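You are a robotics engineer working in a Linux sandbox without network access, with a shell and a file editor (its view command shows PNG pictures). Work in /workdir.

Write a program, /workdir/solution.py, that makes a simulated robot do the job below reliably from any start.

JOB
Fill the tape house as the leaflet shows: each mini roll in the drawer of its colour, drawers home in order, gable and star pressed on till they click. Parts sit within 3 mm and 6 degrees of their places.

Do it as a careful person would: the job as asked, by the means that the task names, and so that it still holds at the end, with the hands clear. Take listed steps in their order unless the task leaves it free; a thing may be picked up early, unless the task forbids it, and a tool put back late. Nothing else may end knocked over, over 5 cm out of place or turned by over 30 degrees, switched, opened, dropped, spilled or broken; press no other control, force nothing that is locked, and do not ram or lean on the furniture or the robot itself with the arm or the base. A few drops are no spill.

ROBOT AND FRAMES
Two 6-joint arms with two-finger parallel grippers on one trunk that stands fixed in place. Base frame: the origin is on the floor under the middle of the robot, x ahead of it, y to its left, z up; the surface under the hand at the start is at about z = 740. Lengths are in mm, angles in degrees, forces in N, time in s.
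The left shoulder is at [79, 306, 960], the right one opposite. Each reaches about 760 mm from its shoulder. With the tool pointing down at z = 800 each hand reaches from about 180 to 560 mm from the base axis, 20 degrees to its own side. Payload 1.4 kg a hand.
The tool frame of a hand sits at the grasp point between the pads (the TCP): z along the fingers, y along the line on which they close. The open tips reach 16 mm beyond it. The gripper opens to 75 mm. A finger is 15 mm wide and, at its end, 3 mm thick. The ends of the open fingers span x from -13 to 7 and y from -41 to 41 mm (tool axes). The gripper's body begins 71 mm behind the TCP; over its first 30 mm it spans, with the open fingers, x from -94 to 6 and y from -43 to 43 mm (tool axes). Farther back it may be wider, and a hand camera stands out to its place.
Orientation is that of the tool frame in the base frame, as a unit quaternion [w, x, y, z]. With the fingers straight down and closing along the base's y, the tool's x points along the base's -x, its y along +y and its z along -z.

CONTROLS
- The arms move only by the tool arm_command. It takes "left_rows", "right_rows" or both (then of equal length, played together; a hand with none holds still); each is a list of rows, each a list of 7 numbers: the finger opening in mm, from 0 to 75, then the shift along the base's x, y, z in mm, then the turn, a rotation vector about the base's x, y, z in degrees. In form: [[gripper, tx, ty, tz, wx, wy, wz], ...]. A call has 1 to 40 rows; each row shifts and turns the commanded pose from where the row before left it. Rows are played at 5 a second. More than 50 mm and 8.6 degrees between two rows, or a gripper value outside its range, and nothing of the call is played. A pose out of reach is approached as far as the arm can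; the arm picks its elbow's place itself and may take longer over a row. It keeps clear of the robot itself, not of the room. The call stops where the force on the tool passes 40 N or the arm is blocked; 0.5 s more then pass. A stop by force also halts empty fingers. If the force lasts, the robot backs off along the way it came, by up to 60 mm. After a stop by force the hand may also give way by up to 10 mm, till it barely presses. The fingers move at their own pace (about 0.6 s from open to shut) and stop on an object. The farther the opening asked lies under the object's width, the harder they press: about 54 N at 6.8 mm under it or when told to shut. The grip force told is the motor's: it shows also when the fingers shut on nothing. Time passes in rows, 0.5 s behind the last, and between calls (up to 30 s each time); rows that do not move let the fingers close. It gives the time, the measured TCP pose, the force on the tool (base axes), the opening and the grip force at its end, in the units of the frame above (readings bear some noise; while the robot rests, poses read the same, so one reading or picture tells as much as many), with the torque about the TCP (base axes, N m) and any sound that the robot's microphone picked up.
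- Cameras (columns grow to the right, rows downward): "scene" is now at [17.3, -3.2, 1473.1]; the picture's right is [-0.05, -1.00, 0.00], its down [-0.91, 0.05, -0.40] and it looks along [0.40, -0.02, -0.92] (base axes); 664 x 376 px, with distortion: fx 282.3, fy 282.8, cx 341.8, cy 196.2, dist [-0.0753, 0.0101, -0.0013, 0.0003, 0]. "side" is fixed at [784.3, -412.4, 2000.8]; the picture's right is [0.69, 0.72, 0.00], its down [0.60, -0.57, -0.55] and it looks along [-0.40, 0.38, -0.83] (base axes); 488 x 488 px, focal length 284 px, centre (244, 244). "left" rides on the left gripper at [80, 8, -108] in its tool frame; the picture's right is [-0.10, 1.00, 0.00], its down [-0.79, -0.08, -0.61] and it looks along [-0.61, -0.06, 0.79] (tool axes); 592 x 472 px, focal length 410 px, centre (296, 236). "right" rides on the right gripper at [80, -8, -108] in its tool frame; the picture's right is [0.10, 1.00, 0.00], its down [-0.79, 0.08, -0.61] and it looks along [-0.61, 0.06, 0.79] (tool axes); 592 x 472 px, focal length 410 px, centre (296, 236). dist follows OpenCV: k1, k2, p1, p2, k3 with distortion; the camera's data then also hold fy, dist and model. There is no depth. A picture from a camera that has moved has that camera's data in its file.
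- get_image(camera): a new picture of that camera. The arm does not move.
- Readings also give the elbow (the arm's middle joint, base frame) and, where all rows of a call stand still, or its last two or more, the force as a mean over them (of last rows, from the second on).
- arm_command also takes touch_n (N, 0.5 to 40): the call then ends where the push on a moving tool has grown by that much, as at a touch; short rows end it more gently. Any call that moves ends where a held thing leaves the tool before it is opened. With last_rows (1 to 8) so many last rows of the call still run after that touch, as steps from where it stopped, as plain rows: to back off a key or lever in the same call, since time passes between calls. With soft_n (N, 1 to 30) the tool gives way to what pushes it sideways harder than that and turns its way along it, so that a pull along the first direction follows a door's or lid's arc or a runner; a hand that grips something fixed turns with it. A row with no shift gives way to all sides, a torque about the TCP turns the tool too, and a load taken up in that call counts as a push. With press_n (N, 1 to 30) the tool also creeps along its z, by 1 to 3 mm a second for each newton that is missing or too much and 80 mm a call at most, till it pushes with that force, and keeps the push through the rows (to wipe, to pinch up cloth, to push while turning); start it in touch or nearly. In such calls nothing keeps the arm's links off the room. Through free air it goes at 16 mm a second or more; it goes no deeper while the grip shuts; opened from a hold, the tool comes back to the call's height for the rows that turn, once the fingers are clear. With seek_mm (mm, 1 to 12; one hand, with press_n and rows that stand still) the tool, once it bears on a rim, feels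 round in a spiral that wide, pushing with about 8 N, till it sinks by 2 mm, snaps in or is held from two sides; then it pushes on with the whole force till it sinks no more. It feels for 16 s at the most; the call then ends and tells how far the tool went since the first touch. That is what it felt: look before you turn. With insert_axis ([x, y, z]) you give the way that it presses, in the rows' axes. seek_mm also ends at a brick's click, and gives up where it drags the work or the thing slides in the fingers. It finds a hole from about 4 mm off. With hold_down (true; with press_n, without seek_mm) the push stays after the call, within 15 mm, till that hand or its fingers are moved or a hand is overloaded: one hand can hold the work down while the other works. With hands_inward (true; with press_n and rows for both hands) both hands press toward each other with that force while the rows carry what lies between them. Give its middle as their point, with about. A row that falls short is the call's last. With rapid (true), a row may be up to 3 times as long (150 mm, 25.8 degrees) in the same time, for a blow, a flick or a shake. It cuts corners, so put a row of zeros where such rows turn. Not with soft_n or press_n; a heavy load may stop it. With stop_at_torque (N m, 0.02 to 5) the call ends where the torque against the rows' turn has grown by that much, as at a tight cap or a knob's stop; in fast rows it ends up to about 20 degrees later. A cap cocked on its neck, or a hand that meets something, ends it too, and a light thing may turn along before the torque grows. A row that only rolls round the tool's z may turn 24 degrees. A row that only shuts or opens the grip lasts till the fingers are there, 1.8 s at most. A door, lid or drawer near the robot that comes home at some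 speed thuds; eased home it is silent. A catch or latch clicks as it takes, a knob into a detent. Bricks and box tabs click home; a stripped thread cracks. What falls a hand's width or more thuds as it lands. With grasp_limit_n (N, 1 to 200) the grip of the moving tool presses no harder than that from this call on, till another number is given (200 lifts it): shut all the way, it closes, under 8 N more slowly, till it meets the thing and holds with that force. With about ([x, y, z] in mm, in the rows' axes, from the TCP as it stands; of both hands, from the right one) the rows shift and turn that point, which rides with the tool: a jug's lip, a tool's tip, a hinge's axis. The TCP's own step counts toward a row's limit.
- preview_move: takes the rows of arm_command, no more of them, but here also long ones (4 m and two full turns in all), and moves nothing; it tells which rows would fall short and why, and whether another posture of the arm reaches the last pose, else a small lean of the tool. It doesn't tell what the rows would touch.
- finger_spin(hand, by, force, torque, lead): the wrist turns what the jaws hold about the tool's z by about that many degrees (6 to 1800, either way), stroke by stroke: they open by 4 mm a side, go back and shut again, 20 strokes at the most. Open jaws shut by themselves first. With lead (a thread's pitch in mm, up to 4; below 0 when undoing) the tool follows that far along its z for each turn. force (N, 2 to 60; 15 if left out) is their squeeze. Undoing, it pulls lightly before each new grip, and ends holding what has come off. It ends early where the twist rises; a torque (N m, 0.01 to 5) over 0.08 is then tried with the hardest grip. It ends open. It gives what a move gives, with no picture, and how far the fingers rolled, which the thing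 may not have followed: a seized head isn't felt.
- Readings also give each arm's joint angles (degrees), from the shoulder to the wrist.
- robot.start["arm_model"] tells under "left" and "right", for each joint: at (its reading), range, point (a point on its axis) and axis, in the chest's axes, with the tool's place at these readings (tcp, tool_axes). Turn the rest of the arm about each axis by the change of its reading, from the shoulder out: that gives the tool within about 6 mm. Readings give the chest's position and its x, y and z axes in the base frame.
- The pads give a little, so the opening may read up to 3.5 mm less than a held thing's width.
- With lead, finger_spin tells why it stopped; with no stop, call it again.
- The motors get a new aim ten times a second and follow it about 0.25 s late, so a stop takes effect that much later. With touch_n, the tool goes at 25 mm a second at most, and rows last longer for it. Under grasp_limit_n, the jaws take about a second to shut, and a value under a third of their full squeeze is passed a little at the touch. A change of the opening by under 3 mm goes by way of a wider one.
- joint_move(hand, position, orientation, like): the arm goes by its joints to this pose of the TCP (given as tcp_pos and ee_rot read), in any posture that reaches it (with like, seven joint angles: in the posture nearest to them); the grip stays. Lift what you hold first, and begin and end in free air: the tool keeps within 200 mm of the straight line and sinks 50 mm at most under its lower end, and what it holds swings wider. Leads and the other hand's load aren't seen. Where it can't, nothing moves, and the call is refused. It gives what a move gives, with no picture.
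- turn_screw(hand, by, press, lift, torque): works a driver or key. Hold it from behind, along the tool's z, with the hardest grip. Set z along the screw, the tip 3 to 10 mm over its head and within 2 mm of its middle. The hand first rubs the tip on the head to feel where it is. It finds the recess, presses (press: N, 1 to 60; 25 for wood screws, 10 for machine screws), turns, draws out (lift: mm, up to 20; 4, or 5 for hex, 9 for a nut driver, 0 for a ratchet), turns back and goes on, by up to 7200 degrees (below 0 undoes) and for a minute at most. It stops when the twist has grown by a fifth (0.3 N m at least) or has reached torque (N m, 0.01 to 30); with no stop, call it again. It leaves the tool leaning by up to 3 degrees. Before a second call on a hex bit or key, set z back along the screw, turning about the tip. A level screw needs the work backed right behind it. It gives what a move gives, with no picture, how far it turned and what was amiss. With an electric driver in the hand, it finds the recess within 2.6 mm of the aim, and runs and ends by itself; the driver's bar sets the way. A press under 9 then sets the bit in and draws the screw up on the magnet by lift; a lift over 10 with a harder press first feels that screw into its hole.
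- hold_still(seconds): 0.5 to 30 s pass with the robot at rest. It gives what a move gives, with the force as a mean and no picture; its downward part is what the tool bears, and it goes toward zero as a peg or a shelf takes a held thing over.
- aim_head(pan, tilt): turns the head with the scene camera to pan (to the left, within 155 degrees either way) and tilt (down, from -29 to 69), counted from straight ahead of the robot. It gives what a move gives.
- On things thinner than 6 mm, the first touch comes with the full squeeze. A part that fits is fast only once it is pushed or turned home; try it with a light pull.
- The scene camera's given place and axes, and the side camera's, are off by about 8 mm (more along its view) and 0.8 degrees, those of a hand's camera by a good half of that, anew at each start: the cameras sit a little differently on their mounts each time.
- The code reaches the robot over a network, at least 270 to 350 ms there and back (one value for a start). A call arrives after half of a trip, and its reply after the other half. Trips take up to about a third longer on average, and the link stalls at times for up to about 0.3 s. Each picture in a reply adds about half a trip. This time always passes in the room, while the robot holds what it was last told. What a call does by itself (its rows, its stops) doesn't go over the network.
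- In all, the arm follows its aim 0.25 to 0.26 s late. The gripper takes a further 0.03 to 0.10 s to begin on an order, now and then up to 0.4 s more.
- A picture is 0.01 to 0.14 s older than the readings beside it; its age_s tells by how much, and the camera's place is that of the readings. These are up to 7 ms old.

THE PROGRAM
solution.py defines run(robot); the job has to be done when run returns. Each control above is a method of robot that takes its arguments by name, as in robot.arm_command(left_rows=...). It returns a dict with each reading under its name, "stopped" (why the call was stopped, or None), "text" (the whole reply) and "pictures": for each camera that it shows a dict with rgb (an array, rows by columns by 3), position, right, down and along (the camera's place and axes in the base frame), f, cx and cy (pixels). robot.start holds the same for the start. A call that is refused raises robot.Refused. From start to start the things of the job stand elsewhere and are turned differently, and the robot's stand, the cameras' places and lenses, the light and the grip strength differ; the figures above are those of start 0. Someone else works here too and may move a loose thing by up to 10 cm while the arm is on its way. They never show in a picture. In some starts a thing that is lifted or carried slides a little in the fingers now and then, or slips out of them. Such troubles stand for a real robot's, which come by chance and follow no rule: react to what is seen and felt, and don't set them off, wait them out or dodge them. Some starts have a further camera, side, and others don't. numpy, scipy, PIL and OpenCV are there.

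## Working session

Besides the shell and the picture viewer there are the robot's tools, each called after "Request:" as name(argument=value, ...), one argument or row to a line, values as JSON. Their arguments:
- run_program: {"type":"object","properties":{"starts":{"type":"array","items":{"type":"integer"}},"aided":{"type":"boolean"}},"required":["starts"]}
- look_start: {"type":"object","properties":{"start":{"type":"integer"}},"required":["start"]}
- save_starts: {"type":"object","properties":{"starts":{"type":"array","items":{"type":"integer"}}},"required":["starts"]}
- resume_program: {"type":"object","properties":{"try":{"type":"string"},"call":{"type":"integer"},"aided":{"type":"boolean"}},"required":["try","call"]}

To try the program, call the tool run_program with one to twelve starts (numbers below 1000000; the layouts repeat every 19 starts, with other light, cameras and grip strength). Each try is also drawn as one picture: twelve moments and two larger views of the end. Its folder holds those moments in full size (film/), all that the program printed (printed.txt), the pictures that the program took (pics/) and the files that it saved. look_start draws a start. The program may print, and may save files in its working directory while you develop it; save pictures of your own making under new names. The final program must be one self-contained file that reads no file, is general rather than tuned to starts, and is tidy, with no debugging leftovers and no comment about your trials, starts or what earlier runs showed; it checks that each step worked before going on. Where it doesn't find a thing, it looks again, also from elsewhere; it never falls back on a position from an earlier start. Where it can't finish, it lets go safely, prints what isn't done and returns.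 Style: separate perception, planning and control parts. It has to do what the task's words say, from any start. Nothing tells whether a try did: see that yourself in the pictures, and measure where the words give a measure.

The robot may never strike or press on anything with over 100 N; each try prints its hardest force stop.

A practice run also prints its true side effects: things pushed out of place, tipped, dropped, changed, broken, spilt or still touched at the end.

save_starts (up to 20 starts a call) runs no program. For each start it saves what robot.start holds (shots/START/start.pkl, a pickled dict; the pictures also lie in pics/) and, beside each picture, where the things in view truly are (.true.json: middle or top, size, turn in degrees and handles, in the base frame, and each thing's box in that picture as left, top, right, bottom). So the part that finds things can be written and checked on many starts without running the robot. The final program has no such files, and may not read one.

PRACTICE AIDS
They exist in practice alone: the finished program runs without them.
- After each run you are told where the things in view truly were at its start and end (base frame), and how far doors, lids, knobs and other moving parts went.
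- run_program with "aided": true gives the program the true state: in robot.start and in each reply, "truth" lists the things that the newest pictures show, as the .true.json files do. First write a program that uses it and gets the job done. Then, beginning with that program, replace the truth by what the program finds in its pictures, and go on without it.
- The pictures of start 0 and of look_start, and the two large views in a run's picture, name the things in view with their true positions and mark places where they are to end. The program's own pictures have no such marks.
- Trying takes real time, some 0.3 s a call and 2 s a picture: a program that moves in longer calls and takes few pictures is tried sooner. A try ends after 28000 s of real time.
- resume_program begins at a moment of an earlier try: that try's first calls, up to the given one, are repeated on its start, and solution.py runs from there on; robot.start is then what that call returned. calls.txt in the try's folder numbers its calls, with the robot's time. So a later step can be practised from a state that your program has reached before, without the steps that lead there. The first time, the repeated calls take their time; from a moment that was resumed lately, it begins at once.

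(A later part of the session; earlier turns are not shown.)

```bash
cd /workdir/dev; cat src/30_* src/50_*
```

```text
# =============================================================================
# Kinematics: the arm as drawn, and as it truly stands
# =============================================================================

JOINT_LOW = np.array([-148.0, -88.0, 22.0, -88.0, 2.0, -118.0])
JOINT_HIGH = np.array([173.0, 118.0, 175.0, 88.0, 178.0, 118.0])
UPPER_ARM, FOREARM, WRIST_LINK = 264.0, np.array([-60.0, 245.0]), 74.0
FLANGE_TO_TOOL = shift(44.0, 0.0, 166.3)
LINK_MASSES = ((1.47, (0, 0, 130)), (0.98, (-50, 0, 125)), (0.47, (-35, 0, 55)), (0.4, (0, 0, 10)),
               (0.55, (0, 0, 75)))
FINGERS_DOWN = turn("y", 180.0)


def pointing(yaw, tilt, roll=0.0):
    """The tool pointing down, tilted toward the direction yaw and rolled about its own z."""
    return turn("z", yaw) @ turn("y", np.negative(tilt)) @ turn("z", roll) @ FINGERS_DOWN


class Chain:
    """One arm's links. Side is +1 for the left arm and -1 for the right, its mirror image."""

    def __init__(self, side, chest):
        self.side = side
        self.shoulder = np.add(chest, (60.0, 300.0 * side, 0.0))
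        mirror = np.diag([1.0, side, 1.0, 1.0])
        self.mount = mirror @ from_step([79.7, 7.8, -107.9, -28.44, -31.38, 91.77]) @ np.diag([side, 1.0, 1.0, 1.0])

    def frames(self, joints):
        """The frames of the six joints and of the tool."""
        q = np.moveaxis(joints, -1, 0)
        links = (pose(self.shoulder) @ turn("z", -self.side * q[0]),
                 shift(20.0) @ turn("y", q[1]),
                 shift(z=UPPER_ARM) @ turn("y", q[2]),
                 shift(FOREARM[0], 0.0, FOREARM[1]) @ turn("y", q[3]),
                 shift(z=WRIST_LINK) @ turn("x", self.side * (90 - q[4])),
                 turn("z", -self.side * q[5]),
                 FLANGE_TO_TOOL)
        return list(itertools.accumulate(links, np.matmul))

    def tool(self, joints):
        return self.frames(joints)[-1]

    def axes(self, frames):
        """The directions about which the joints' angles grow."""
        signs = (-self.side, 1, 1, 1, -self.side, -self.side)
        return [sign * frame[..., :3, k] for frame, sign, k in zip(frames, signs, (2, 1, 1, 1, 0, 2))]

    def twists(self, frames):
        """The step about the origin that a degree of each joint gives, as six columns."""
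        axes = np.array(self.axes(frames))
        return np.c_[np.radians(np.cross([frame[:3, 3] for frame in frames[:6]], axes)), axes].T

    def loads(self, joints):
        """The torque (N m) that the arm's own weight puts on each joint."""
        frames = self.frames(joints)
        axes = self.axes(frames)
        loads, moment, mass = np.zeros(np.shape(joints)), 0.0, 0.0
        for k in range(5, 0, -1):
            link_mass, centre = LINK_MASSES[k - 1]
            mass += link_mass
            moment = moment + link_mass * (frames[k] @ (*centre, 1.0))[..., :3]
            lever = moment - mass * frames[k][..., :3, 3]
            loads[..., k] = 9.81e-3 * (lever[..., 0] * axes[k][..., 1] - lever[..., 1] * axes[k][..., 0])
        return loads

    def solve(self, tool):
        """The joint angles for tool poses. Where the arm is too short, the elbow is past its limit by as much."""
        wrist = (tool @ inverse(FLANGE_TO_TOOL))[..., :3, 3] - self.shoulder
        azimuth = np.degrees(np.arctan2(wrist[..., 1], wrist[..., 0]))
        hand = turn("z", -azimuth) @ tool @ FINGERS_DOWN
        pitch = np.arctan2(hand[..., 0, 2], hand[..., 2, 2])
        sway = np.degrees(np.arcsin(-hand[..., 1, 2].clip(-1, 1)))
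        roll = np.degrees(np.arctan2(hand[..., 1, 0], hand[..., 1, 1]))
        out = np.hypot(wrist[..., 0], wrist[..., 1]) - 20.0 + WRIST_LINK * np.sin(pitch)
        up = wrist[..., 2] + WRIST_LINK * np.cos(pitch)
        forearm = np.linalg.norm(FOREARM)
        cosine = (out ** 2 + up ** 2 - UPPER_ARM ** 2 - forearm ** 2) / (2 * UPPER_ARM * forearm)
        bend = np.arccos(cosine.clip(-1, 1))
        lift = np.arctan2(out, up) - np.arctan2(forearm * np.sin(bend), UPPER_ARM + forearm * np.cos(bend))
        elbow = bend - np.arctan2(*FOREARM)
        return np.stack([-self.side * azimuth, np.degrees(lift), np.degrees(elbow) - 100 * (cosine - 1).clip(0),
                         np.degrees(pitch - lift - elbow) + 180, 90 + self.side * sway, self.side * roll], axis=-1)

    def sharpen(self, joints, position):
        """Coarsely read joint angles, corrected by the finer reading of the tool's position."""
        frames = self.frames(joints)
        rates = (step_map(pose(-frames[-1][:3, 3])) @ self.twists(frames))[:3]
        miss = position - frames[-1][:3, 3]
        return joints + rates.T @ np.linalg.solve(rates @ rates.T + 2.0 * np.eye(3), miss)


def slack(joints):
    """How many degrees are left to the nearest joint limit."""
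    return np.minimum(joints - JOINT_LOW, JOINT_HIGH - joints).min(axis=-1)


def unstretched(joints, least=21.0):
    """Rows of joint angles with the elbow kept from going straight, which shortens the arm by next to nothing."""
    bent = joints + np.outer((least - joints[:, 2].clip(13.8)).clip(0), (0, -0.49, 0, -0.51, 0, 0))
    bent[:, 2] = bent[:, 2].clip(least)
    return bent


class ArmModel:
    """Where a hand truly is, given its motors' readings and the faults estimated so far."""

    shape = PALM
    OFFSETS, FLEX, BASE, MOUNT, WANDER = (slice(k, k + 6) for k in range(0, 30, 6))
    EXPECTED = np.r_[np.zeros(6), 0, 0.05, 0.2, 0.35, 0.8, 0, 0, 0, 0, 0, -0.8, 0, np.zeros(12)]
    WANDER_SPREAD = np.array([0.5, 0.5, 0.5, 0.08, 0.08, 0.08])
    SPREAD = np.r_[1.5, 1.5, 2, 3, 2, 2.5, 0.01, 0.05, 0.15, 0.4, 0.6, 0.01, 10, 10, 10, 0.4, 0.8, 0.1,
                   2.5, 2.5, 5, 0.5, 0.5, 0.5, WANDER_SPREAD]
    BACKLASH = np.array([0.14, 0.04, 0.02, 0.02, 0.06, 0.05])

    def __init__(self, name, chest, estimate):
        self.name = name
        self.chain = Chain(1 if name == "left" else -1, chest)
        self.estimate = estimate
        self.slot = estimate.add(self.EXPECTED, self.SPREAD)
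        self.joints = None
        self.heading = np.zeros(6)
        self.travelled = 0.0
        self.opening = MAX_OPENING
        self.known = None, None

    def read(self, joints, opening):
        if self.joints is not None:
            self.heading = (self.heading + (joints - self.joints) / self.BACKLASH).clip(-1, 1)
            self.travelled += np.linalg.norm(joints - self.joints)
        self.joints, self.opening = joints, max(0.0, opening)

    @property
    def faults(self):
        return self.estimate.mean[self.slot]

    @property
    def base(self):
        return pose(self.chain.shoulder) @ from_step(self.faults[self.BASE]) @ pose(-self.chain.shoulder)

    def bending(self, joints):
        return self.faults[self.OFFSETS] + self.faults[self.FLEX] * self.chain.loads(joints)

    def frames(self, joints, heading=0.0):
        base = self.base
        frames = [base @ f for f in self.chain.frames(joints + self.bending(joints) - self.BACKLASH * heading)]
        frames[-1] = frames[-1] @ from_step(self.faults[self.WANDER])
        return frames

    def solve(self, tool):
        """The readings at which the tool truly has these poses, backlash aside."""
        true = self.chain.solve(inverse(self.base) @ tool @ inverse(from_step(self.faults[self.WANDER])))
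        return true - self.bending(true - self.bending(true))

    @property
    def pose(self):
        state = self.joints.tobytes(), self.faults.tobytes()
        if state != self.known[0]:
            self.known = state, self.frames(self.joints, self.heading)[-1]
        return self.known[1]

    @property
    def mount(self):
        return self.chain.mount @ from_step(self.faults[self.MOUNT])

    @property
    def camera(self):
        return self.pose @ self.mount

    def rates(self):
        """The tool's step about the origin for a unit of each unknown."""
        frames = self.frames(self.joints, self.heading)
        twists = self.chain.twists(frames)
        block = np.hstack([twists, twists * self.chain.loads(self.joints), step_map(pose(self.chain.shoulder)),
                           np.zeros((6, 6)), step_map(frames[-1])])
        return self.estimate.columns(self.slot, block)

    def mount_rates(self):
        """The same for the camera, as far as it does not move with the tool."""
        return self.estimate.columns(self.slot[self.MOUNT], step_map(self.camera))

    def forget_wander(self):
        """What the model leaves unexplained fades as the arm moves on."""
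        kept = 0.9 * math.exp(-self.travelled / 40)
        self.estimate.fade(self.slot[self.WANDER], kept, self.WANDER_SPREAD * math.sqrt(1 - kept ** 2))
        self.travelled = 0.0
# =============================================================================
# Perception: the things on the table, followed from picture to picture
# =============================================================================

LEAST_SUPPORT = {ROLL: 0.52, DRAWER: 0.46, HOUSE: 0.48, FULL_HOLDER: 0.5, FULL_BLOCK: 0.4, LEAFLET: 0.75,
                 HOLDER: 0.4, BLOCK: 0.4, GABLE: 0.4, STAR: 0.4}
LOST = 5  # A thing that has been missed so often is looked for.
TABLE_SPOTS = box(np.arange(240, 830, 25), np.arange(-725, 726, 25), [TABLE + 12])


class View:
    """A picture, the arm that took it, and the things that have been recognised in it."""

    def __init__(self, world, arm, picture):
        self.world, self.arm, self.picture = world, arm, picture
        self.found = []

    def hands(self):
        back = inverse(self.arm.camera)
        return [part for arm in self.world.arms for part in hand_parts(back @ arm.pose, arm.opening)]

    def screens(self, but=()):
        back = inverse(self.arm.camera)
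        return self.hands() + [(thing.shape, back @ thing.pose) for thing in self.world.things
                               if thing not in but and not thing.missed]

    def guess(self, thing):
        return inverse(self.arm.camera) @ thing.pose

    def rates(self, thing):
        """A thing's step in its own frame, as the camera sees it, for a unit of each unknown."""
        return step_map(inverse(thing.pose)) @ (thing.rates() - self.arm.rates() - self.arm.mount_rates())

    def doubt(self, thing):
        return self.world.estimate.doubt(self.rates(thing))

    def measurement(self, thing, sighting):
        rates, miss, noise = sighting.measurement(self.guess(thing))
        return rates @ self.rates(thing), miss, noise

    def coverage(self, thing):
        """About how many pixels of a thing's edges lie in the picture."""
        points = carry(self.guess(thing), thing.shape.points[::3])
        inside = self.picture.sees(points, ()) & (points[:, 2] < SIGHT + 100)
        return thing.shape.solids.radius * (inside * self.picture.focal / points[:, 2]).mean()

    def white(self):
        """The tint of the table, which is nearly grey."""
        points = carry(inverse(self.arm.camera), TABLE_SPOTS)
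        points = points[self.picture.sees(points, self.screens())]
        colours = self.picture.at(self.picture.rgb, self.picture.pixels(points)) if len(points) else np.zeros((0, 3))
        colours = colours[colours.max(axis=1) < 250]
        return np.median(-np.diff(np.log(colours + 8.0)), axis=0) if len(colours) > 10 else np.zeros(2)

    def tint(self, sighting):
        colour = sighting.colour()
        return None if colour is None else -np.diff(colour) - self.white

    def vividness(self, sighting):
        """How much support a small part may lack, as its colour is too full to be that of wood or of the table."""
        tint = self.tint(sighting) if sighting.shape in SMALL else None
        return 0.0 if tint is None else np.clip(np.linalg.norm(tint) - 0.45, 0.0, 0.14)


class World:
    """Keeps the list of things, and brings it up to date with each picture."""

    def __init__(self):
        self.estimate = Estimate()
        self.arms, self.things, self.spare_slots = [], [], []
        self.unseen = np.ones(len(TABLE_SPOTS))
        self.rims = {}

    def create(self, shape):
        slot = self.spare_slots.pop() if self.spare_slots else self.estimate.add(np.zeros(6), np.zeros(6))
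        self.things.append(Thing(shape, self.estimate, slot))
        return self.things[-1]

    def remove(self, thing):
        for borne in self.borne_by(thing):
            self.remove(borne)
        self.things.remove(thing)
        self.spare_slots.append(thing.slot)

    def borne_by(self, bearer):
        return [thing for thing in self.things if thing.bearer is bearer]

    def family(self, thing):
        """A thing and all that it bears."""
        return [thing, *(member for borne in self.borne_by(thing) for member in self.family(borne))]

    def shows(self, thing):
        """Whether the last picture showed a thing, or else the part that stands in it."""
        return any(member.sighting for member in (self.family(thing) if thing.shape in (HOLDER, BLOCK) else [thing]))

    def sought_as(self, thing):
        """The shape by which a thing is found anew."""
        full = [shape for shape, (stand, _, _) in STANDS.items() if stand is thing.shape]
        return full[0] if full and self.borne_by(thing) else thing.shape

    def of(self, shape):
        return [thing for thing in self.things if thing.shape is shape]

    def observe(self, arm, picture, wanted=()):
        """Follows the known things in a picture, and searches it for missed things and for the wanted shapes."""
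        view = View(self, arm, picture)
        arm.forget_wander()
        for thing in self.things:
            thing.sighting = None
        sizes = {thing: view.coverage(thing) * (0.3 if thing.shape in SMALL and thing.root.shape is HOUSE else 1)
                 for thing in self.things}
        for thing in sorted(self.things, key=sizes.get, reverse=True):
            if sizes[thing] > 3:
                self.follow(view, thing)
        missed = [self.sought_as(thing) for thing in self.things if thing.missed and not thing.bearer]
        for shape in FINDERS:
            if shape in (*wanted, *missed):
                self.discover(view, shape)
        if wanted and not any(thing.name for thing in self.things):
            self.note_rim(view)
        if wanted:
            points = carry(inverse(arm.camera), TABLE_SPOTS)
            self.unseen *= 1 - 0.8 * plainness(points) * covered(picture, points, view.screens())
        for thing in list(self.things):
            doubtful = thing.missed >= min(3, thing.seen) or self.inside_rims(thing.pose[:3, 3]) < 0
            if thing in self.things and doubtful and not (thing.name or thing.bearer):
                self.remove(thing)
        return view

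    def note_rim(self, view):
        side = view.arm.chain.side
        rim = find_rim(view.picture, view.arm.camera, view.picture.silhouettes(view.hands(), 12), side)
        if rim[0] > max(4.0, 0.7 * self.rims.get(side, [0])[0]):
            self.rims[side] = rim

    def inside_rims(self, points):
        """How far points are from the table's sides, beyond which there may be walls."""
        ways = [side * (offset + slant * points[..., 0] - points[..., 1])
                for side, (_, offset, slant) in self.rims.items()]
        return np.min(ways + [np.full(points.shape[:-1], 1000.0)], axis=0)

    def calibrate(self, arm, picture):
        """Learns how the camera sits on its mount, from where the empty fingers show."""
        shape = joined(*((FINGERS[side], shift(y=side * arm.opening / 2)) for side in FINGERS))
        rates = -step_map(inverse(arm.pose)) @ arm.mount_rates()
        guess = inverse(arm.mount)
        sighting = Sighting(picture, shape, guess, self.estimate.doubt(rates), ())
        if sighting.support > 0.4:
            own, miss, noise = sighting.measurement(guess)
            self.estimate.absorb(own @ rates, miss, noise)
        return sighting.support > 0.4

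    def follow(self, view, thing):
        shape = self.sought_as(thing)
        guess, doubt = view.guess(thing), view.doubt(thing)
        screens = view.screens(but=self.family(thing) if shape in STANDS else [thing])
        if np.trace(doubt[:2, :2]) > 14.0 ** 2:
            return
        sighting = Sighting(view.picture, shape, guess, doubt, screens)
        if sighting.share < 0.18 and len(sighting.shown) < (30 if thing.bearer else 70):
            return
        least, held = LEAST_SUPPORT[shape], thing.root in self.arms
        plain = (sighting.share > 0.45 or len(sighting.shown) > 150) and sighting.distance < 0.85 * SIGHT
        if (plain or held) and sighting.support < least + 0.15:
            leeway = thing.apparent(thing.play) + (0, 0, 2.5 * (thing.root is thing), 0, 0, 0)
            second = Sighting(view.picture, shape, guess, doubt + np.diag(leeway ** 2), screens)
            if second.support > least and (second.support > sighting.support + 0.1
                                           or second.balance > sighting.balance + 0.25):
                sighting = second
                thing.loosen(thing.play)
        lopsided = sighting.balance < 0.4 * least and (thing.shape in SMALL or sighting.support < least + 0.05)
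        stowed = shape is DRAWER and thing.root.shape is HOUSE
        if sighting.support < least - max(0.12 * (plain or held), 0.18 * stowed, view.vividness(sighting)) or lopsided:
            thing.missed += plain
            return
        if thing.shape is HOUSE and not thing.name:
            twin = Sighting(view.picture, HOUSE, FINDERS[HOUSE].twins(sighting.pose)[1], doubt, screens)
            thing.side_votes[::2] += [one.support * one.evidence for one in (sighting, twin)]
            if thing.side_votes[2] > 1.1 * thing.side_votes[0]:
                return self.remove(thing)
        if self.estimate.surprise(*view.measurement(thing, sighting)) > 30:
            if not plain and not held:
                return
            self.estimate.loosen(view.arm.slot[ArmModel.WANDER], 2 * ArmModel.WANDER_SPREAD)
            thing.loosen(thing.play / 4 + floating(0.3, 0.3) * bool(thing.bearer))
        self.accept(view, thing, sighting)

    def accept(self, view, thing, sighting):
        self.estimate.absorb(*view.measurement(thing, sighting))
        thing.sighting, thing.seen, thing.missed = sighting, thing.seen + 1, 0
        view.found.append(thing)
        if thing.bearer or thing.shape not in SMALL:
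            return
        tint = view.tint(sighting)
        if tint is not None and sighting.share > 0.4:
            thing.tints.append(tint)
        if thing.shape is DRAWER:
            thing.side_votes += sighting.knob_votes()
            thing.spin(90 * thing.side_votes.argmax())

    def discover(self, view, shape):
        finder, picture = FINDERS[shape], view.picture
        hidden = picture.silhouettes(view.hands(), 12)
        hidden |= picture.silhouettes([(thing.shape, view.guess(thing)) for thing in view.found], 2)
        back = inverse(view.arm.camera)
        for candidate in back @ np.reshape(finder.candidates(picture, view.arm.camera, hidden), (-1, 4, 4)):
            place = self.on_table(view.arm.camera, candidate, finder)
            there = view.found + self.of(LEAFLET) * (shape is HOUSE)
            if self.inside_rims(place[:3, 3]) < 0 or any(overlapping(shape, place, other) for other in there):
                continue
            thing = self.create(shape)
            sighting = self.first_sighting(view, thing, place, finder)
            if sighting is None:
                self.remove(thing)
                continue
            self.accept(view, thing, sighting)
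            if shape in STANDS:
                thing.shape, part, seat = STANDS[shape]
                view.found.append(self.create(part))
                view.found[-1].put(thing, seat, floating(0.3, 0.3), floating(0.5, 1.0))
            self.identify(view, thing)
            if shape not in SMALL:
                break

    @staticmethod
    def on_table(camera, seen, finder):
        """The pose on the table that shows its outline where a pose in the camera's frame does."""
        place = camera @ seen @ finder.middle
        ray = carry(place, (0, 0, finder.level)) - camera[:3, 3]
        spot = camera[:3, 3] + ray * (TABLE + finder.level - camera[2, 3]) / ray[2]
        return upright(*spot[:2], TABLE, yaw_of(place)) @ inverse(finder.middle)

    def first_sighting(self, view, thing, place, finder):
        """Fits a newly created thing near a candidate's place; None unless it plainly is there."""
        shape, tries = thing.shape, []
        screens = view.hands() + [(other.shape, view.guess(other)) for other in self.things if other is not thing
                                  and not other.missed and (other in view.found or other.shape is not shape)]
        loose = sliding(150.0, 0.0 if shape is ROLL else 0.5 * finder.yaws[1])
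        known = next((other for other in self.things if other.name and self.sought_as(other) is shape), None)
        heading = yaw_of(known.pose) if known else 0.0
        twins = sorted(finder.twins(place), key=lambda twin: abs(wrap(yaw_of(twin) - heading)))
        either_way = shape is HOUSE and (not known or known.missed > LOST + 2 and not self.borne_by(known))
        for twin in twins[:1 + either_way]:
            thing.put(None, twin, loose)
            doubt, guess = view.doubt(thing), view.guess(thing)
            middle = finder.middle @ shift(z=finder.level)
            ray = (guess @ middle)[:3, 3] @ guess[:3, :3]
            across = np.linalg.svd(ray[None])[2][1:] @ step_map(inverse(middle))[:3]
            noise = ((2.0 if shape is FULL_HOLDER else 0.8) * finder.cell) ** 2 * np.eye(2)
            doubt -= doubt @ across.T @ np.linalg.solve(across @ doubt @ across.T + noise, across @ doubt)
            tries.append((Sighting(view.picture, shape, guess, doubt, screens), twin))
        sighting, twin = max(tries, key=lambda one: one[0].support * one[0].evidence)
        least = LEAST_SUPPORT[shape] + 0.7 * max(0.0, 0.55 - sighting.share) - view.vividness(sighting)
        least -= 0.07 * bool(shape is HOUSE and self.of(LEAFLET))  # Only the leaflet's pictures resemble the house.
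        if sighting.support < least or sighting.balance < 0.7 * least or sighting.share < 0.3:
            return None
        thing.put(None, self.on_table(view.arm.camera, sighting.pose, finder), loose * (1, 1, 1, 1, 1, 3))
        return sighting if self.estimate.surprise(*view.measurement(thing, sighting)) < 25 else None

    def identify(self, view, new):
        """If a discovered thing is one that is already listed, that one takes its place."""
        others = sorted((thing for thing in self.of(new.shape) if thing is not new),
                        key=lambda thing: gap(thing.pose, new.pose))
        old = next((thing for thing in others if thing.colour == new.colour
                    or gap(thing.pose, new.pose) < 22 and not thing.bearer), None)
        if old is None and (new.colour or new.shape not in SMALL) and not any(thing.name for thing in others):
            return
        if old and old not in view.found and old.root not in self.arms:
            same = self.merge(old, new)
            moved = gap(old.pose, new.pose) < 130 and (old.missed or not old.bearer)
            if same or moved or old.missed >= LOST or not old.name:
                old.slot, new.slot = new.slot, old.slot
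                old.bearer, old.seat, old.play, old.side_votes = None, new.seat, new.play, new.side_votes
                old.sighting, old.seen, old.missed = new.sighting, old.seen * same + 1, 0
                old.tints = old.tints * same + new.tints
                view.found.append(old)
        self.remove(new)
        view.found[:] = [thing for thing in view.found if thing in self.things]

    def merge(self, old, new):
        """Takes two things as standing at the same place, if that is believable."""
        rates = (step_map(pose(-new.pose[:3, 3])) @ (new.rates() - old.rates()))[:2]
        measurement = rates, (old.pose - new.pose)[:2, 3], 1.5 ** 2 * np.eye(2)
        if old.bearer or self.estimate.surprise(*measurement) > 16:
            return False
        self.estimate.absorb(*measurement)
        new.side_votes += np.roll(old.side_votes, -round((yaw_of(new.pose) - yaw_of(old.pose)) / 90))
        if new.shape is DRAWER:
            new.spin(90 * new.side_votes.argmax())
        return True

    def coloured(self, shape):
        """The surest thing of a shape for each colour that has been found."""
        return {thing.colour: thing for thing in sorted(self.of(shape), key=lambda thing: thing.seen)}


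def plainness(points):
    """How well small things can be made out at points in a camera's frame, from 0 to 1."""
    return (2.0 - points[..., 2] / (0.5 * SIGHT)).clip(0, 1)


def covered(picture, points, screens):
    """Which spots on the table a picture shows, with some room around them."""
    pixels = picture.pixels(points)
    margin = 30 * picture.focal / points[:, 2:].clip(20)
    inside = ((pixels > margin) & (pixels < picture.size - margin)).all(axis=1)
    return inside & picture.sees(points, screens)


def overlapping(shape, place, thing):
    """Whether a shape could not stand at a place, as a thing is there."""
    return thing.shape.bulk.distance(carry(inverse(thing.pose) @ place, shape.skin)).min() < -5.0
```

```bash
cd /workdir/dev; cat src/60_* src/64_*
```

```text
# =============================================================================
# Planning: room around the arm, and routes through it
# =============================================================================

def balls(points, radius):
    return np.c_[points, np.full(len(points), radius)]


FINGER_BALLS = np.vstack([balls(finger.skin, 0.0) for finger in FINGERS.values()])
BODY_BALLS = np.vstack([balls(box(np.linspace(-82, -6, 5), np.linspace(-44, 44, 6), (-78, -92)), 13.0),
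                        balls(box([-44], [0], (-115, -140, -165)), 42.0), balls(box((0, 25, 50), [0], [-122]), 15.0),
                        balls(box([81], (-8, 8), [-112]), 17.5)])
FINGER_SIDES = np.repeat(list(FINGERS), [len(finger.skin) for finger in FINGERS.values()])
LINKS = [Shape([prism(circle(47, 8, (x, 0)), 2, (-40, length))], 50.0) for x, length in ((FOREARM[0] / 2, 240), (0, 95))]
FAR = 40.0
SCREENS = {HOUSE: 8.0, GABLE: 8.0, LEAFLET: 14.0}  # Tall things, and the room that a line of sight needs from them.
# The robot's body, as the height and the front of a low part and a high part.
TRUNK = ((865.0, 187.0), (1000.0, 95.0))


def placed(things):
    """Things as obstacles: shapes with poses."""
    return [(thing.shape, thing.pose) for thing in things]


def arm_parts(arm, tool, opening):
    """An arm from its elbow on as obstacles, with its tool at a pose."""
    frames = arm.frames(arm.solve(tool))
    return [*hand_parts(tool, opening), (WRIST, tool), *zip(LINKS, frames[2:4])]


def skin_of(things, frame):
    """Points all over some things, in a frame."""
    return np.vstack([np.zeros((0, 3)), *(carry(inverse(frame) @ thing.pose, thing.shape.skin) for thing in things)])


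def room_among(obstacles, points, radii=0.0):
    """For each row of points, the least distance of their balls from any obstacle."""
    radii = np.broadcast_to(radii, points.shape[1])
    room = np.full(len(points), FAR)
    low, high = points.min(axis=1) - radii.max(), points.max(axis=1) + radii.max()
    for shape, place in obstacles:
        corners = carry(place, box(*shape.bulk.bounds.T))
        bottom, top = corners.min(axis=0) - 0.7 * FAR, corners.max(axis=0) + 0.7 * FAR
        rows = np.flatnonzero(((low < top) & (high > bottom)).all(axis=1))
        near = points[rows]
        row, column = np.nonzero(((near + radii[:, None] > bottom) & (near - radii[:, None] < top)).all(axis=2))
        if len(row):
            gaps = shape.bulk.distance(carry(inverse(place), near[row, column])) - radii[column]
            np.minimum.at(room, rows[row], gaps)
    return room


class Space:
    """The room that an arm, and what it holds, has among the things.

    A wall may stand at the table's rim, unless the arm already is beyond it.
    """

    def __init__(self, world, arm, ignore=(), with_other_hand=False):
        self.world, self.arm = world, arm
        load = skin_of([thing for thing in world.things if thing.root is arm and thing not in ignore], arm.pose)
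        self.carried = np.vstack([FINGER_BALLS, BODY_BALLS, balls(load, 0.0)])
        self.obstacles = placed(thing for thing in world.things if thing.root is not arm and thing not in ignore)
        self.obstacles += [part for other in world.arms if with_other_hand and other is not arm
                           for part in arm_parts(other, other.pose, other.opening)]
        points, radii = self.balls(arm.pose[None], arm.joints[None], np.array([arm.opening]))
        self.beyond_rim = max(RIM_WIDTH, (radii - world.inside_rims(points)).max() + 3.0)

    def balls(self, tools, joints, openings):
        """The centres of the balls that fill the load, the hand and the forearm, and their radii."""
        frames = self.arm.frames(joints)
        hand = carry(tools, self.carried[:, :3])
        hand[:, :len(FINGER_SIDES)] += FINGER_SIDES[:, None] * (tools[:, :3, 1] * openings[:, None] / 2)[:, None]
        links = [carry(frames[2], box([FOREARM[0] / 2], [0], (0, 65, 130, 195))),
                 carry(frames[3], [(0, 0, 0), (0, 0, 50)])]
        return np.concatenate([hand, *links], axis=1), np.r_[self.carried[:, 3], np.full(6, 45.0)]

    def room(self, tools, openings, least_slack=1.5):
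        """The room at each tool pose: below zero in a collision or out of reach."""
        joints = self.arm.solve(tools)
        room = np.full(len(tools), -50.0)
        able = slack(joints) > least_slack
        if able.any():
            points, radii = self.balls(tools[able], joints[able], np.broadcast_to(openings, len(tools))[able])
            inside = self.world.inside_rims(points) + self.beyond_rim - radii
            as_read = carry(self.arm.chain.tool(joints[able]), BODY_BALLS[:, :3])
            ahead = [np.maximum(as_read[..., 2] - top, as_read[..., 0] - front) for top, front in TRUNK]
            room[able] = np.min([room_among(self.obstacles, points, radii), inside.min(axis=1),
                                 (np.min(ahead, axis=0) - BODY_BALLS[:, 3]).min(axis=1) + 5.0,
                                 (points[..., 2] - radii).min(axis=1) - TABLE], axis=0)
        return room

    def blind(self, tools, heights=0.0):
        """Whether something tall hides the fingers' place at each tool pose from the camera, raised by some height."""
        tips = carry(tools, [(0, 0, 10)])
        eyes = carry(shift(z=heights) @ tools, [self.arm.mount[:3, 3]])
        sight = eyes + (tips - eyes) * np.linspace(0, 0.73, 9)[:, None]
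        hidden = [(room_among([part], sight) < SCREENS[part[0]]) & (room_among([part], tips) > 2)
                  for part in self.obstacles if part[0] in SCREENS]
        return np.any([np.zeros(len(tools)), *hidden], axis=0)


def to_polar(arm, tool):
    """A tool pose as bearing, radius and height from the shoulder's axis, twist, and two angles of swing."""
    x, y, _ = tool[:3, 3] - arm.chain.shoulder
    bearing = math.degrees(math.atan2(y, x))
    hand = turn("z", -bearing) @ tool @ FINGERS_DOWN
    twist = yaw_of(hand)
    return np.r_[bearing, math.hypot(x, y), tool[2, 3], twist, turn_vector((turn("z", -twist) @ hand)[:3, :3])[:2]]


def from_polar(arm, polar):
    bearing, radius, height, twist = polar.T[:4]
    swing = identities([len(polar)])
    swing[:, :3, :3] = Rotation.from_rotvec(np.c_[polar[:, 4:], np.zeros(len(polar))], degrees=True).as_matrix()
    return upright(*arm.chain.shoulder[:2], height, bearing) @ upright(radius, 0, 0, twist) @ swing @ FINGERS_DOWN


POLAR_SCALE = np.array([7.5, 1.0, 1.0, 3.0, 4.0, 4.0])


def route(space, start, goal, opening, wanted_room=12.0):
    """Tool poses that lead from start to goal clear of all things, low where possible; None if there is no way."""
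    arm = space.arm
    ends = np.array([to_polar(arm, start), to_polar(arm, goal)])
    lifts, pulls = grid((0, 30, 65, 100, 150, 210), (0, 70, 160))
    detours = np.c_[np.zeros(len(lifts)), -pulls, lifts, np.zeros((len(lifts), 3))][1:]
    nodes = np.vstack([ends, *(end + detours for end in ends)])
    nodes = np.vstack([nodes, *(np.c_[nodes[2:, :3], np.tile(end[3:], (len(nodes) - 2, 1))] for end in ends)])
    nodes = nodes[np.sort(np.unique(np.c_[nodes, np.arange(len(nodes)) == 1].round(), axis=0, return_index=True)[1])]
    least_slack = min(1.5, slack(arm.solve(start)) - 1.0)
    rooms = space.room(from_polar(arm, nodes), opening, least_slack)
    if rooms[1] <= -50:
        return None
    ends_room = rooms[:2].clip(None, wanted_room)
    nodes = nodes[(rooms > wanted_room) | (np.arange(len(nodes)) < 2)]
    lengths = np.linalg.norm((nodes[:, None] - nodes) * POLAR_SCALE, axis=2)
    costs, legs = lengths + 30.0, {}
    while True:
        way = shortest_way(costs)
        if way is None:
            return None
        for a, b in zip(way, way[1:]):
            if (a, b) not in legs:
                leg = np.linspace(nodes[a], nodes[b], int(lengths[a, b] / 14) + 2)
                from_ends = np.linalg.norm((leg[:, None] - ends) * POLAR_SCALE, axis=2)
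                needed = np.where(from_ends < 45, ends_room - 1.0, (ends_room - 1.0).clip(0) + 0.15 * (from_ends - 45))
                legs[a, b] = from_polar(arm, leg)
                if (space.room(legs[a, b], opening, least_slack) < needed.min(axis=1).clip(None, wanted_room))[1:].any():
                    costs[a, b] = np.inf
                    break
        else:
            return np.concatenate([legs[a, b] for a, b in zip(way, way[1:])])


def shortest_way(costs):
    """The cheapest chain of nodes from node 0 to node 1."""
    total, before = np.full(len(costs), np.inf), np.zeros(len(costs), int)
    total[0] = 0.0
    for _ in range(4):
        through = total[:, None] + costs
        better = through.min(axis=0) < total
        total[better], before[better] = through.min(axis=0)[better], through.argmin(axis=0)[better]
    way = [1]
    while np.isfinite(total[1]) and way[0] != 0:
        way.insert(0, before[way[0]])
    return way if way[0] == 0 else None


def best_view(world, weights, highest_only=False):
    """The arm and tool pose from which the most of the weighted table spots show, and how well each one does."""
    options = []
    wanted = np.flatnonzero(weights > 0.03 * weights.max())
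    stations = ((280, 1000), (430, 960), (380, 900), (520, 940), (550, 890))[:2 if highest_only else None]
    bearings, yaws, tilts = grid(np.arange(-42, 43, 14), (-60, -30, 0, 30, 60), (0, 15, 30))
    for arm in world.arms:
        tools = np.concatenate([upright(*arm.chain.shoulder[:2], height, bearings) @ shift(radius)
                                @ pointing(yaws, tilts) for radius, height in stations])
        if arm.chain.side not in world.rims:
            tools = tools[arm.chain.side * (tools[:, 1, 3] - arm.chain.shoulder[1]) < -30]
        tools = tools[Space(world, arm).room(tools, arm.opening) > 25]
        points = carry(inverse(tools @ arm.mount), TABLE_SPOTS[wanted])
        across, down = (points[..., k] / points[..., 2].clip(1) for k in (0, 1))
        inside = (np.abs(across) < 0.62) & (down > -0.48) & (down < np.where(np.abs(across) > 0.3, 0.4, -0.05))
        scores = inside * plainness(points)
        for k in np.argsort(-(scores @ weights[wanted]))[:40]:
            shown = np.zeros(len(weights))
            shown[wanted] = scores[k]
            for thing in world.things:
                if thing.shape not in SMALL and shown.any():
                    back = inverse(thing.pose)
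                    eye = (back @ tools[k] @ arm.mount)[:3, 3]
                    shown[shown > 0] *= ~thing.shape.bulk.hides(carry(back, TABLE_SPOTS[shown > 0]), eye)
            way = np.abs(arm.solve(tools[k]) - arm.joints).max()
            options.append((shown @ weights / (1 + way / 200), arm, tools[k], shown))
    return max(options, key=lambda option: option[0])[1:]
# =============================================================================
# Planning: how to take a thing, and where to carry or slide it
# =============================================================================

class Grasp(NamedTuple):
    """The tool's pose in a thing's frame. With no width, the shut fingers push or hook the thing.

    The fingers come down to where they would hold the thing if it were displaced. Closing askew, they swivel it;
    the hand may pull back meanwhile, to keep it off what stands behind. A grasp may need some bend in the elbow,
    and a free sight of the thing from some height.
    """

    seat: np.ndarray
    width: float
    lift: float
    cost: float = 0.0
    displacement: np.ndarray = np.eye(4)
    spare: float = 20.0
    pull: float = 0.0
    bend: float = 0.0
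    sight: float = 1000.0

    @property
    def landing(self):
        return shift(self.pull) @ self.displacement @ self.seat

    @property
    def swivel(self):
        return self.displacement if self.width else np.eye(4)

    @property
    def opening(self):
        return min(MAX_OPENING, self.width + self.spare) if self.width else 0.0


class Move(NamedTuple):
    cost: float
    arm: ArmModel
    grasp: Grasp
    goal: np.ndarray
    blockers: tuple = ()


def pinch(spot, depth, yaw, tilt):
    """The tool with its pads on a spot, and its tips past that spot by a depth."""
    return shift(*spot) @ pointing(yaw, tilt) @ shift(z=depth - 16.0)


def fingertip(spot, yaw, tilt, roll=0.0):
    """The tool with the front corner of its shut fingers on a spot."""
    return shift(*spot) @ pointing(yaw, tilt, roll) @ shift(-7.0, 0.0, -16.0)


def tilt_cost(tilt):
    return tilt ** 2 / 60


def small_grasp(seat, width, lift, cost=0.0):
    return Grasp(seat, width, lift, cost, bend=30.0, sight=lift)


def drawer_grasps():
    for tilt in (0, 15, 30, 40, 47):
        for yaw in (0, 180):
            for back in (0.0, 13.0)[:1 + (tilt > 30)]:
                seat = turn("z", yaw) @ pinch((-back, 0, 15 + tilt / 20), 9.0, 0, tilt)
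                yield small_grasp(seat, 48.0, 32.0, tilt_cost(tilt) + back)
            yield small_grasp(pinch((-5.9, 0, 14 + tilt / 20), 8.0, yaw + 90, tilt), 59.8, 32.0, tilt_cost(tilt) + 12)


def full_holder_grasps():
    for y, tilt, yaw, twist in zip(*grid((0, -18, 18, -40, 40), (20, 35, 47, 54), (90, 270), (0, 18, 27, 36, 47))):
        spot, pull = GABLE_IN_HOLDER @ shift(0, y, 52 - 0.6 * abs(y)), 34.0 * (twist > 0)
        yield Grasp(spot @ pinch((0, 0, 0), 8.0, yaw, tilt), 16.0, 40.0, tilt_cost(tilt) + abs(y) / 4 + 1.5 * twist,
                    shift(-pull) @ spot @ turn("z", twist * np.sign(yaw - 180)) @ inverse(spot), 20.0 + 2 * pull, pull)


GRASPS = {
    FULL_HOLDER: list(full_holder_grasps()),
    ROLL: [small_grasp(pinch((0, 0, 12.5 + tilt / 40), 4.0 + tilt / 30, yaw, tilt), 35.0, 22.0, tilt_cost(tilt))
           for tilt in (0, 15, 30, 40, 48, 52) for yaw in range(0, 360, 20)],
    DRAWER: list(drawer_grasps()),
    HOUSE: [Grasp(pinch((28, y, 87), 12.0, yaw, tilt), 56.0, 32.0, tilt_cost(tilt) + abs(y) / 4)
            for tilt in (0, 15, 30, 45) for yaw in (90, 270) for y in (0, -54, 54, -98, 98)],
    GABLE: [Grasp(pinch((0, 0, 52), 16.0, yaw, tilt), 16.0, 48.0, tilt_cost(tilt))
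            for tilt in (0, 10, 20, 30, 40, 48) for yaw in (90, 270)],
    BLOCK: [Grasp(pinch((0, 0, 11 + tilt / 12), 6.0, yaw, tilt), 50.0 if yaw % 180 else 60.0, 24.0, tilt_cost(tilt))
            for tilt in (15, 30, 40, 47) for yaw in (0, 90, 180, 270)],
    HOLDER: [Grasp(pinch((0, y, 11 + tilt / 15), 6.0, yaw, tilt), 60.0, 24.0, tilt_cost(tilt) + abs(y) / 8)
             for tilt in (0, 25, 45) for yaw in (90, 270) for y in (0, -100, 100)],
    STAR: [*(Grasp(pinch((0, 0, 36), 12.0, yaw, tilt), 12.0, 45.0, tilt_cost(tilt))
             for tilt in (0, 15, 30, 40, 48) for yaw in (90, 270)),
           *(Grasp(pinch((0, 0, 40.4), 10.0, yaw, tilt), 45.6, 40.0, tilt_cost(tilt))
             for tilt in (0, 15, 30, 40, 48) for yaw in (0, 180))]}
STOWING_GRASP = small_grasp(pinch((-21, 0, 16), 8.0, 0, 33), 48.0, 32.0)
PUSHING_SEAT, PUSHING_OPENING = fingertip((-32.1, 0, 0.3), 0, 51), 26.0
CHECKING_SEATS = {side: shift(-78.0, 20.0 * side, 48.0) @ pointing(-20.0 * side, 20.0) for side in (1, -1)}
< truncated lines 295-304 >
...the house's top sooner."""
    depth = 30.0 if cubby[2, 3] > 40 else 25.0
    return ((9.0, 0.85, -2.0, -1.0), (16.0, 0.35, -1.0, -0.5)), ((22.0, 0.1, 0.0, 0.0), (depth, 0.0, 0.75, 0.5))


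def entering(cubby, side, depth, slant, wall, floor):
    """A drawer's pose in the house's frame, with its nose up and turned away from the wall on one side."""
    mouth = cubby @ shift(-24.3, side * (24.75 - wall), floor)
    return mouth @ turn("z", -ENTRY_YAW * side * slant) @ turn("y", -ENTRY_PITCH * slant) @ shift(depth - 24, -24 * side)


def strain(arm, tools):
    """A cost that grows as the joints near their limits."""
    joints = arm.solve(tools)
    stretch = 2.0 * (48.0 - joints[..., 2]) + 4.0 * (30.0 - joints[..., 2]).clip(0)
    return np.where(slack(joints) > 2.0, np.maximum(2.0 * (20.0 - slack(joints)), stretch).clip(0), np.inf)


def landing_costs(space, tools, grasps):
    """What it costs to come down from above to each tool pose; infinite where the hand has no room."""
    lifts, openings, bends, sights = np.array([(one.lift, one.opening, one.bend, one.sight) for one in grasps]).T
    costs = strain(space.arm, tools) + 40.0 * space.blind(tools)
    costs[(space.arm.solve(tools)[:, 2] < bends) | space.blind(tools, sights)] = np.inf
    for mishap in space.arm.mishaps:
        costs += 70.0 * (gap(tools, mishap) < 15) * (np.abs(tools - mishap)[:, :3, :3].max(axis=(1, 2)) < 0.12)
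    for share in (0.0, 0.5, 1.0):
        able = np.isfinite(costs)
        room = space.room(shift(z=share * lifts[able]) @ tools[able], openings[able])
        costs[able] += np.where(room > 2.0, 3.0 * (7.0 - room).clip(0), np.inf)
    return costs


def takeable(world, arm, place, grasps, ignore=()):
    """The grasps that an arm can take on a thing at some place, with their costs, the cheapest first."""
    if arm.load or not grasps:
        return []
    costs = landing_costs(Space(world, arm, ignore), place @ np.array([grasp.landing for grasp in grasps]), grasps)
    return sorted(((cost + grasp.cost, grasp) for cost, grasp in zip(costs, grasps) if np.isfinite(cost)),
                  key=lambda option: option[0])


def graspable(world, thing):
    return any(takeable(world, arm, thing.pose, GRASPS[thing.shape]) for arm in world.arms)


def plan_carry(world, thing, goals, costs, grasps=None):
    """The cheapest way to lift a thing to one of the goals, or None."""
    moves = []
    for arm in world.arms:
        space = Space(world, arm, ignore=world.family(thing))
        for cost, grasp in takeable(world, arm, thing.pose, grasps or GRASPS[thing.shape])[:12]:
            best = np.argsort(costs + strain(arm, goals @ grasp.seat))[:14]
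            tools = goals[best] @ grasp.seat
            totals = cost + costs[best] + landing_costs(space, tools, [grasp] * len(best))
            totals += np.abs(arm.solve(tools) - arm.solve(thing.pose @ grasp.seat))[:, 5] / 20
            moves.append(Move(totals.min(), arm, grasp, goals[best[totals.argmin()]]))
    return min((move for move in moves if np.isfinite(move.cost)), key=lambda move: move.cost, default=None)


def free_places(world, thing, shunned):
    """Poses in easy reach where a small thing would stand well clear of the others, with their costs."""
    spots = shift(*grid(np.arange(275.0, 600.0, 25.0), np.arange(-650.0, 651.0, 25.0), [TABLE]))
    reach = np.min([gap(spots, pose(arm.chain.shoulder)) for arm in world.arms], axis=0)
    spots = spots[(reach < 520) & (reach > 230) & (world.inside_rims(spots[:, :3, 3]) > 110)]
    others = placed(other for other in world.things if other.root is other and other is not thing)
    rim = carry(spots, prism([*circle(thing.shape.bulk.radius, 12), (0, 0)], 2, [8.0]))
    room = np.minimum(room_among(others, rim), room_among(shunned, rim) + 10)
    costs = gap(spots, thing.pose) / 6 + 2.0 * (28.0 - room).clip(0)
    best = [k for k in np.argsort(costs) if room[k] > 10][:24]
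    yaws = np.arange(-180.0, 180.0, 30.0)
    return (spots[best, None] @ turn("z", yaws)).reshape(-1, 4, 4), np.add.outer(costs[best], np.abs(yaws) / 12).ravel()


def partway(start, goals, shares):
    """Poses on the table that lie some share of the way from a start to goals."""
    x, y, z = (start[:3, 3] + np.multiply.outer(shares, goals[..., :3, 3] - start[:3, 3])).T
    return upright(x, y, z, yaw_of(start) + shares * wrap(yaw_of(goals) - yaw_of(start)))


def sweep(shape, start, goal):
    """The poses through which a shape slides."""
    length = gap(start, goal) + shape.bulk.radius * np.radians(abs(wrap(yaw_of(goal) - yaw_of(start))))
    return partway(start, goal, np.linspace(0, 1, int(length / 20) + 3))


def course(thing, move):
    """The poses through which a thing slides in a move, and those of the tool."""
    grasp, corners = move.grasp, (thing.pose, thing.pose @ move.grasp.swivel, move.goal)
    poses = np.vstack([sweep(thing.shape, *ends) for ends in zip(corners, corners[1:])])
    return poses, sweep(thing.shape, thing.pose @ grasp.displacement, move.goal) @ grasp.seat


def plan_slide(world, thing, choices, score, least_gain, ignore=()):
    """The slide over the table that lowers a score most, or None. Choices are grasps, each with its goals.

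    Small parts that can be lifted away do not bar a slide; they are listed as its blockers.
    """
    family = world.family(thing)
    loose = [other for other in world.things if other.root is other and other.shape in SMALL and other is not thing
             and gap(other.pose, thing.pose) < 400 and graspable(world, other)]
    ignored = [member for other in (*loose, *ignore) for member in world.family(other)]
    fixed = placed(other for other in world.things if other not in ignored + family)
    place, skin, now = thing.pose, skin_of(family, thing.pose), score(thing.pose[None])[0]
    needed = min(6.0, room_among(fixed, carry(place[None], skin))[0] - 1.0)

    @functools.cache
    def clear_between(*ends):
        points = carry(sweep(thing.shape, *(np.frombuffer(end).reshape(4, 4) for end in ends)), skin)
        return room_among(fixed, points).min() > needed and world.inside_rims(points).min() > 0

    def fits(start, goal):
        return clear_between(start.tobytes(), goal.tobytes())

    scores_of = {key: score(goals) for key, goals in {id(goals): goals for _, goals in choices}.items()}
    goals_of = {id(grasp): goals for grasp, goals in choices if scores_of[id(goals)].min() < now - least_gain}
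    grasps = [grasp for grasp, _ in choices if id(grasp) in goals_of and fits(place, place @ grasp.swivel)]
    options = []
    for arm in world.arms:
        for cost, grasp in takeable(world, arm, place, grasps, ignored + family * (thing.shape in SMALL))[:40]:
            goals = goals_of[id(grasp)]
            scores = scores_of[id(goals)]
            strains = [strain(arm, partway(place @ grasp.displacement, goals, share) @ grasp.seat)
                       for share in (0.25, 0.5, 1.0)]
            totals = np.where(scores < now - least_gain, scores + (cost + np.max(strains, axis=0)) / 3, np.inf)
            options += [Move(total, arm, grasp, goal) for total, goal in zip(totals, goals) if np.isfinite(total)]
    moves = []
    options.sort(key=lambda move: move.cost)
    for move in itertools.islice((move for move in options if fits(place @ move.grasp.swivel, move.goal)), 150):
        poses, tools = course(thing, move)
        tools = np.vstack([tools, shift(z=move.grasp.lift) @ tools[-1:]])
        space = Space(world, move.arm, ignored + family)
        if space.room(tools, move.grasp.opening).min() > 2.0 and np.ptp(np.diff(move.arm.solve(tools), axis=0)) < 90:
            hand = space.balls(tools, move.arm.solve(tools), np.full(len(tools), move.grasp.opening))
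            blockers = tuple(other for other in loose if room_among(placed([other]), *hand).min() < 4
                             or room_among([(thing.shape, p) for p in poses], skin_of([other], np.eye(4))[None]) < 7)
            moves.append(move._replace(cost=move.cost + 25.0 * len(blockers), blockers=blockers))
        if len(moves) > 10:
            break
    return min(moves, key=lambda move: move.cost, default=None)


def outward(world, thing):
    """A thing's place, headed away from the nearer shoulder."""
    shoulder = min((arm.chain.shoulder for arm in world.arms), key=lambda spot: gap(pose(spot), thing.pose))
    return upright(*thing.pose[:3, 3], np.degrees(np.arctan2(*(thing.pose[:2, 3] - shoulder[:2])[::-1])))


def steps_around(*lengths):
    angles, ways = grid(np.arange(0.0, 360.0, 15.0), lengths)
    return shift(ways * np.cos(np.radians(angles)), ways * np.sin(np.radians(angles)))


def core_hooks(roll, heading):
    """Ways to put the shut fingers into a far roll's core, each with the goals that it may be drawn to."""
    goals = steps_around(25.0, 45.0, 70.0) @ roll.pose
    for yaw, tilt, spin in zip(*grid((-20, 0, 20), (35, 45, 50, 53, 56, 60), (0, -40, 40, -75, 75, -100, 100))):
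        for rank, depth in enumerate((7.0, 5.5, 4.0)):
            tool, size = dipped(pointing(yaw, tilt, spin), 15.0, depth)
            spare = CORE - size
            if spare > 0.5:
                cost = tilt_cost(tilt) + abs(spin) / 8 + 5.0 * max(0.0, 3 - spare) + 10.0 * rank
                seat = inverse(roll.pose) @ heading @ shift(-max(0.0, spare - 3)) @ tool
                yield Grasp(seat, 0.0, 20.0, cost, sight=0.0), goals


def wall_pinches(drawer, heading):
    """Ways to pinch a far drawer's wall at a near corner, each with the goals that it may be drawn to."""
    for face, side, twist in zip(*grid((0, 90, 180, 270), (1, -1), (0, 12, 24, 36))):
        crossing = turn("z", face) @ upright(-21.0, side * 15.5, 26.0, -side * twist)
        if abs(wrap(yaw_of(drawer.pose @ crossing) - yaw_of(heading))) > 35:
            continue
        goals = steps_around(25.0, 45.0, 70.0, 100.0, 140.0) @ drawer.pose @ turn("z", -side * twist)
        for past, tilt in zip(*grid((7.0, 9.0, 12.0, 16.0), (40, 46, 51, 54, 57, 60))):
            depth = min(11.0, past / math.tan(math.radians(tilt)) - 0.02 * past ** 2 + 1.0)
            opening = (8.5 + past * math.sin(math.radians(twist))) / math.cos(math.radians(twist)) + 4.0
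            landing = crossing @ fingertip((past, side * (opening / 2 + 1.6), -depth), 0, tilt)
            seat = turn("z", face) @ fingertip((past - 21.0, side * 22.5, 26.0 - depth), 0, tilt)
            cost = tilt_cost(tilt) + twist / 2 + 400.0 / past
            yield Grasp(seat, 3.0, 20.0, cost, landing @ inverse(seat), opening - 3.0, sight=0.0), goals


def dipped(tool, rim, depth):
    """A turned tool with its shut fingers sunk below the middle of a rim, and the radius that they take up there."""
    points = carry(tool, HOOK_POINTS)
    sunk = points[points[:, 2] < points[:, 2].min() + depth]
    middle = (sunk.min(axis=0) + sunk.max(axis=0)) / 2
    return pose((0, 0, rim - depth / 2) - middle) @ tool, np.linalg.norm((sunk - middle)[:, :2], axis=1).max()


HOOK_POINTS = np.vstack([finger.bulk.surface(1.5) for finger in FINGERS.values()])
HOOK_POINTS = HOOK_POINTS[HOOK_POINTS[:, 2] > -12]


def remoteness(world, places, shyness=2.0):
    """How hard a small part is to get at: its distance from the nearer shoulder, and more behind a large thing."""
    ways = np.array([arm.chain.shoulder for arm in world.arms])[:, None] * (1, 1, 0) - places[:, :3, 3] * (1, 1, 0)
    way = ways[np.linalg.norm(ways, axis=2).argmin(axis=0), np.arange(len(places))]
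    reach = np.linalg.norm(way, axis=1)
    line = places[:, None, :3, 3] + (way / reach[:, None])[:, None] * np.arange(0, 150, 15)[:, None]
    large = placed(thing for thing in world.things if thing.shape not in SMALL)
    hidden = (36.0 - room_among(large, line + (0, 0, 8))).clip(0, 60)
    return np.maximum(reach, 560 + reach / 20) + shyness * hidden


def awkwardness(places, holds):
    """How hard a thing is to take at these places, by the best of some holds (arms, each with a grasp)."""
    return np.min([grasp.cost / 3 + 3.0 * (15.0 - slack(arm.solve(places @ grasp.seat))).clip(0)
                   for arm, grasp in holds], axis=0)


def pushes(thing):
    """Ways to push a long thing, each with its goals: straight on by its middle, or swung by one end."""
    front, back = thing.shape.bulk.bounds[:, 0]
    for face, end in zip(*grid((0, 180), (0, 1, -1))):
        middle = shift((front + back) / 2) @ turn("z", face)
        swung = shift(y=-end * 70.0) @ turn("z", -end * np.arange(10.0, 66.0, 5.0)) @ shift(y=end * 70.0)
        goals = thing.pose @ middle @ (swung if end else shift(np.arange(10.0, 170.0, 10.0))) @ inverse(middle)
        for yaw, tilt in zip(*grid((-35, 0, 35), (30, 38, 46, 52, 57))):
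            tip = (front - back) / 2 - 15.0 * math.cos(math.radians(tilt)) + 3.0, end * 100, 4.0
            cost = 40.0 * abs(end) + tilt_cost(tilt) + abs(yaw) / 2
            yield Grasp(middle @ fingertip(tip, yaw, tilt), 0.0, 30.0, cost, middle @ shift(-11) @ inverse(middle)), goals


def shoves(world, thing, home):
    """All ways to slide a large thing, with goals around its place and around a home."""
    x, y, yaw = grid((0, -40, -80, -140, 40, 80, 140), (0, -50, 50, -110, 110), np.arange(-90, 91, 15))
    goals = shift(x, y) @ thing.pose @ turn("z", yaw)
    x, y, yaw = grid((0, -30, -70, -110, -150, 30, 70, 120), (0, -35, 35, -90, 90), np.arange(-180, 180, 15))
    middle = shift(thing.shape.bulk.centre[0])
    goals = np.vstack([goals, shift(x, y) @ home @ middle @ turn("z", yaw) @ inverse(middle)])
    goals = goals[np.abs(wrap(yaw_of(goals) - yaw_of(thing.pose))) < 130]
    grasps = GRASPS.get(world.sought_as(thing)) or GRASPS[thing.shape]
    return [(grasp, goals) for grasp in grasps] + ([] if thing.shape is BLOCK else list(pushes(thing)))


def zone(points, height):
    """The patch of the table that lies under those of some points that are lower than a height, as an obstacle."""
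    spots = points[points[..., 2] < TABLE + height][:, :2]
    spots = (spots[:, None] + circle(10.0, 6)).reshape(-1, 2).round(-1)
    return Shape([prism(spots[ConvexHull(spots).vertices], 2, (-200, 200))], 1000.0), shift(z=TABLE)


def swept(world, thing, move, height):
    """The zone through which a thing and the hand pass in a slide."""
    poses, tools = course(thing, move)
    hand, radii = Space(world, move.arm).balls(tools, move.arm.solve(tools), np.full(len(tools), move.grasp.opening))
    hand[..., 2] -= radii
    return zone(np.vstack([*hand, *carry(poses, thing.shape.skin)]), height)


def intrusion(zones, shape, places):
    """How deep a shape at each of these places lies in some zones."""
    points = carry(places, shape.skin[::5])
    depths = [(8.0 - area.bulk.distance(carry(inverse(place), points.reshape(-1, 3)))).clip(0) for area, place in zones]
    depths = np.sum(depths, axis=0).reshape(len(places), -1)
    return depths.max(axis=1) + 2.0 * depths.mean(axis=1)
```

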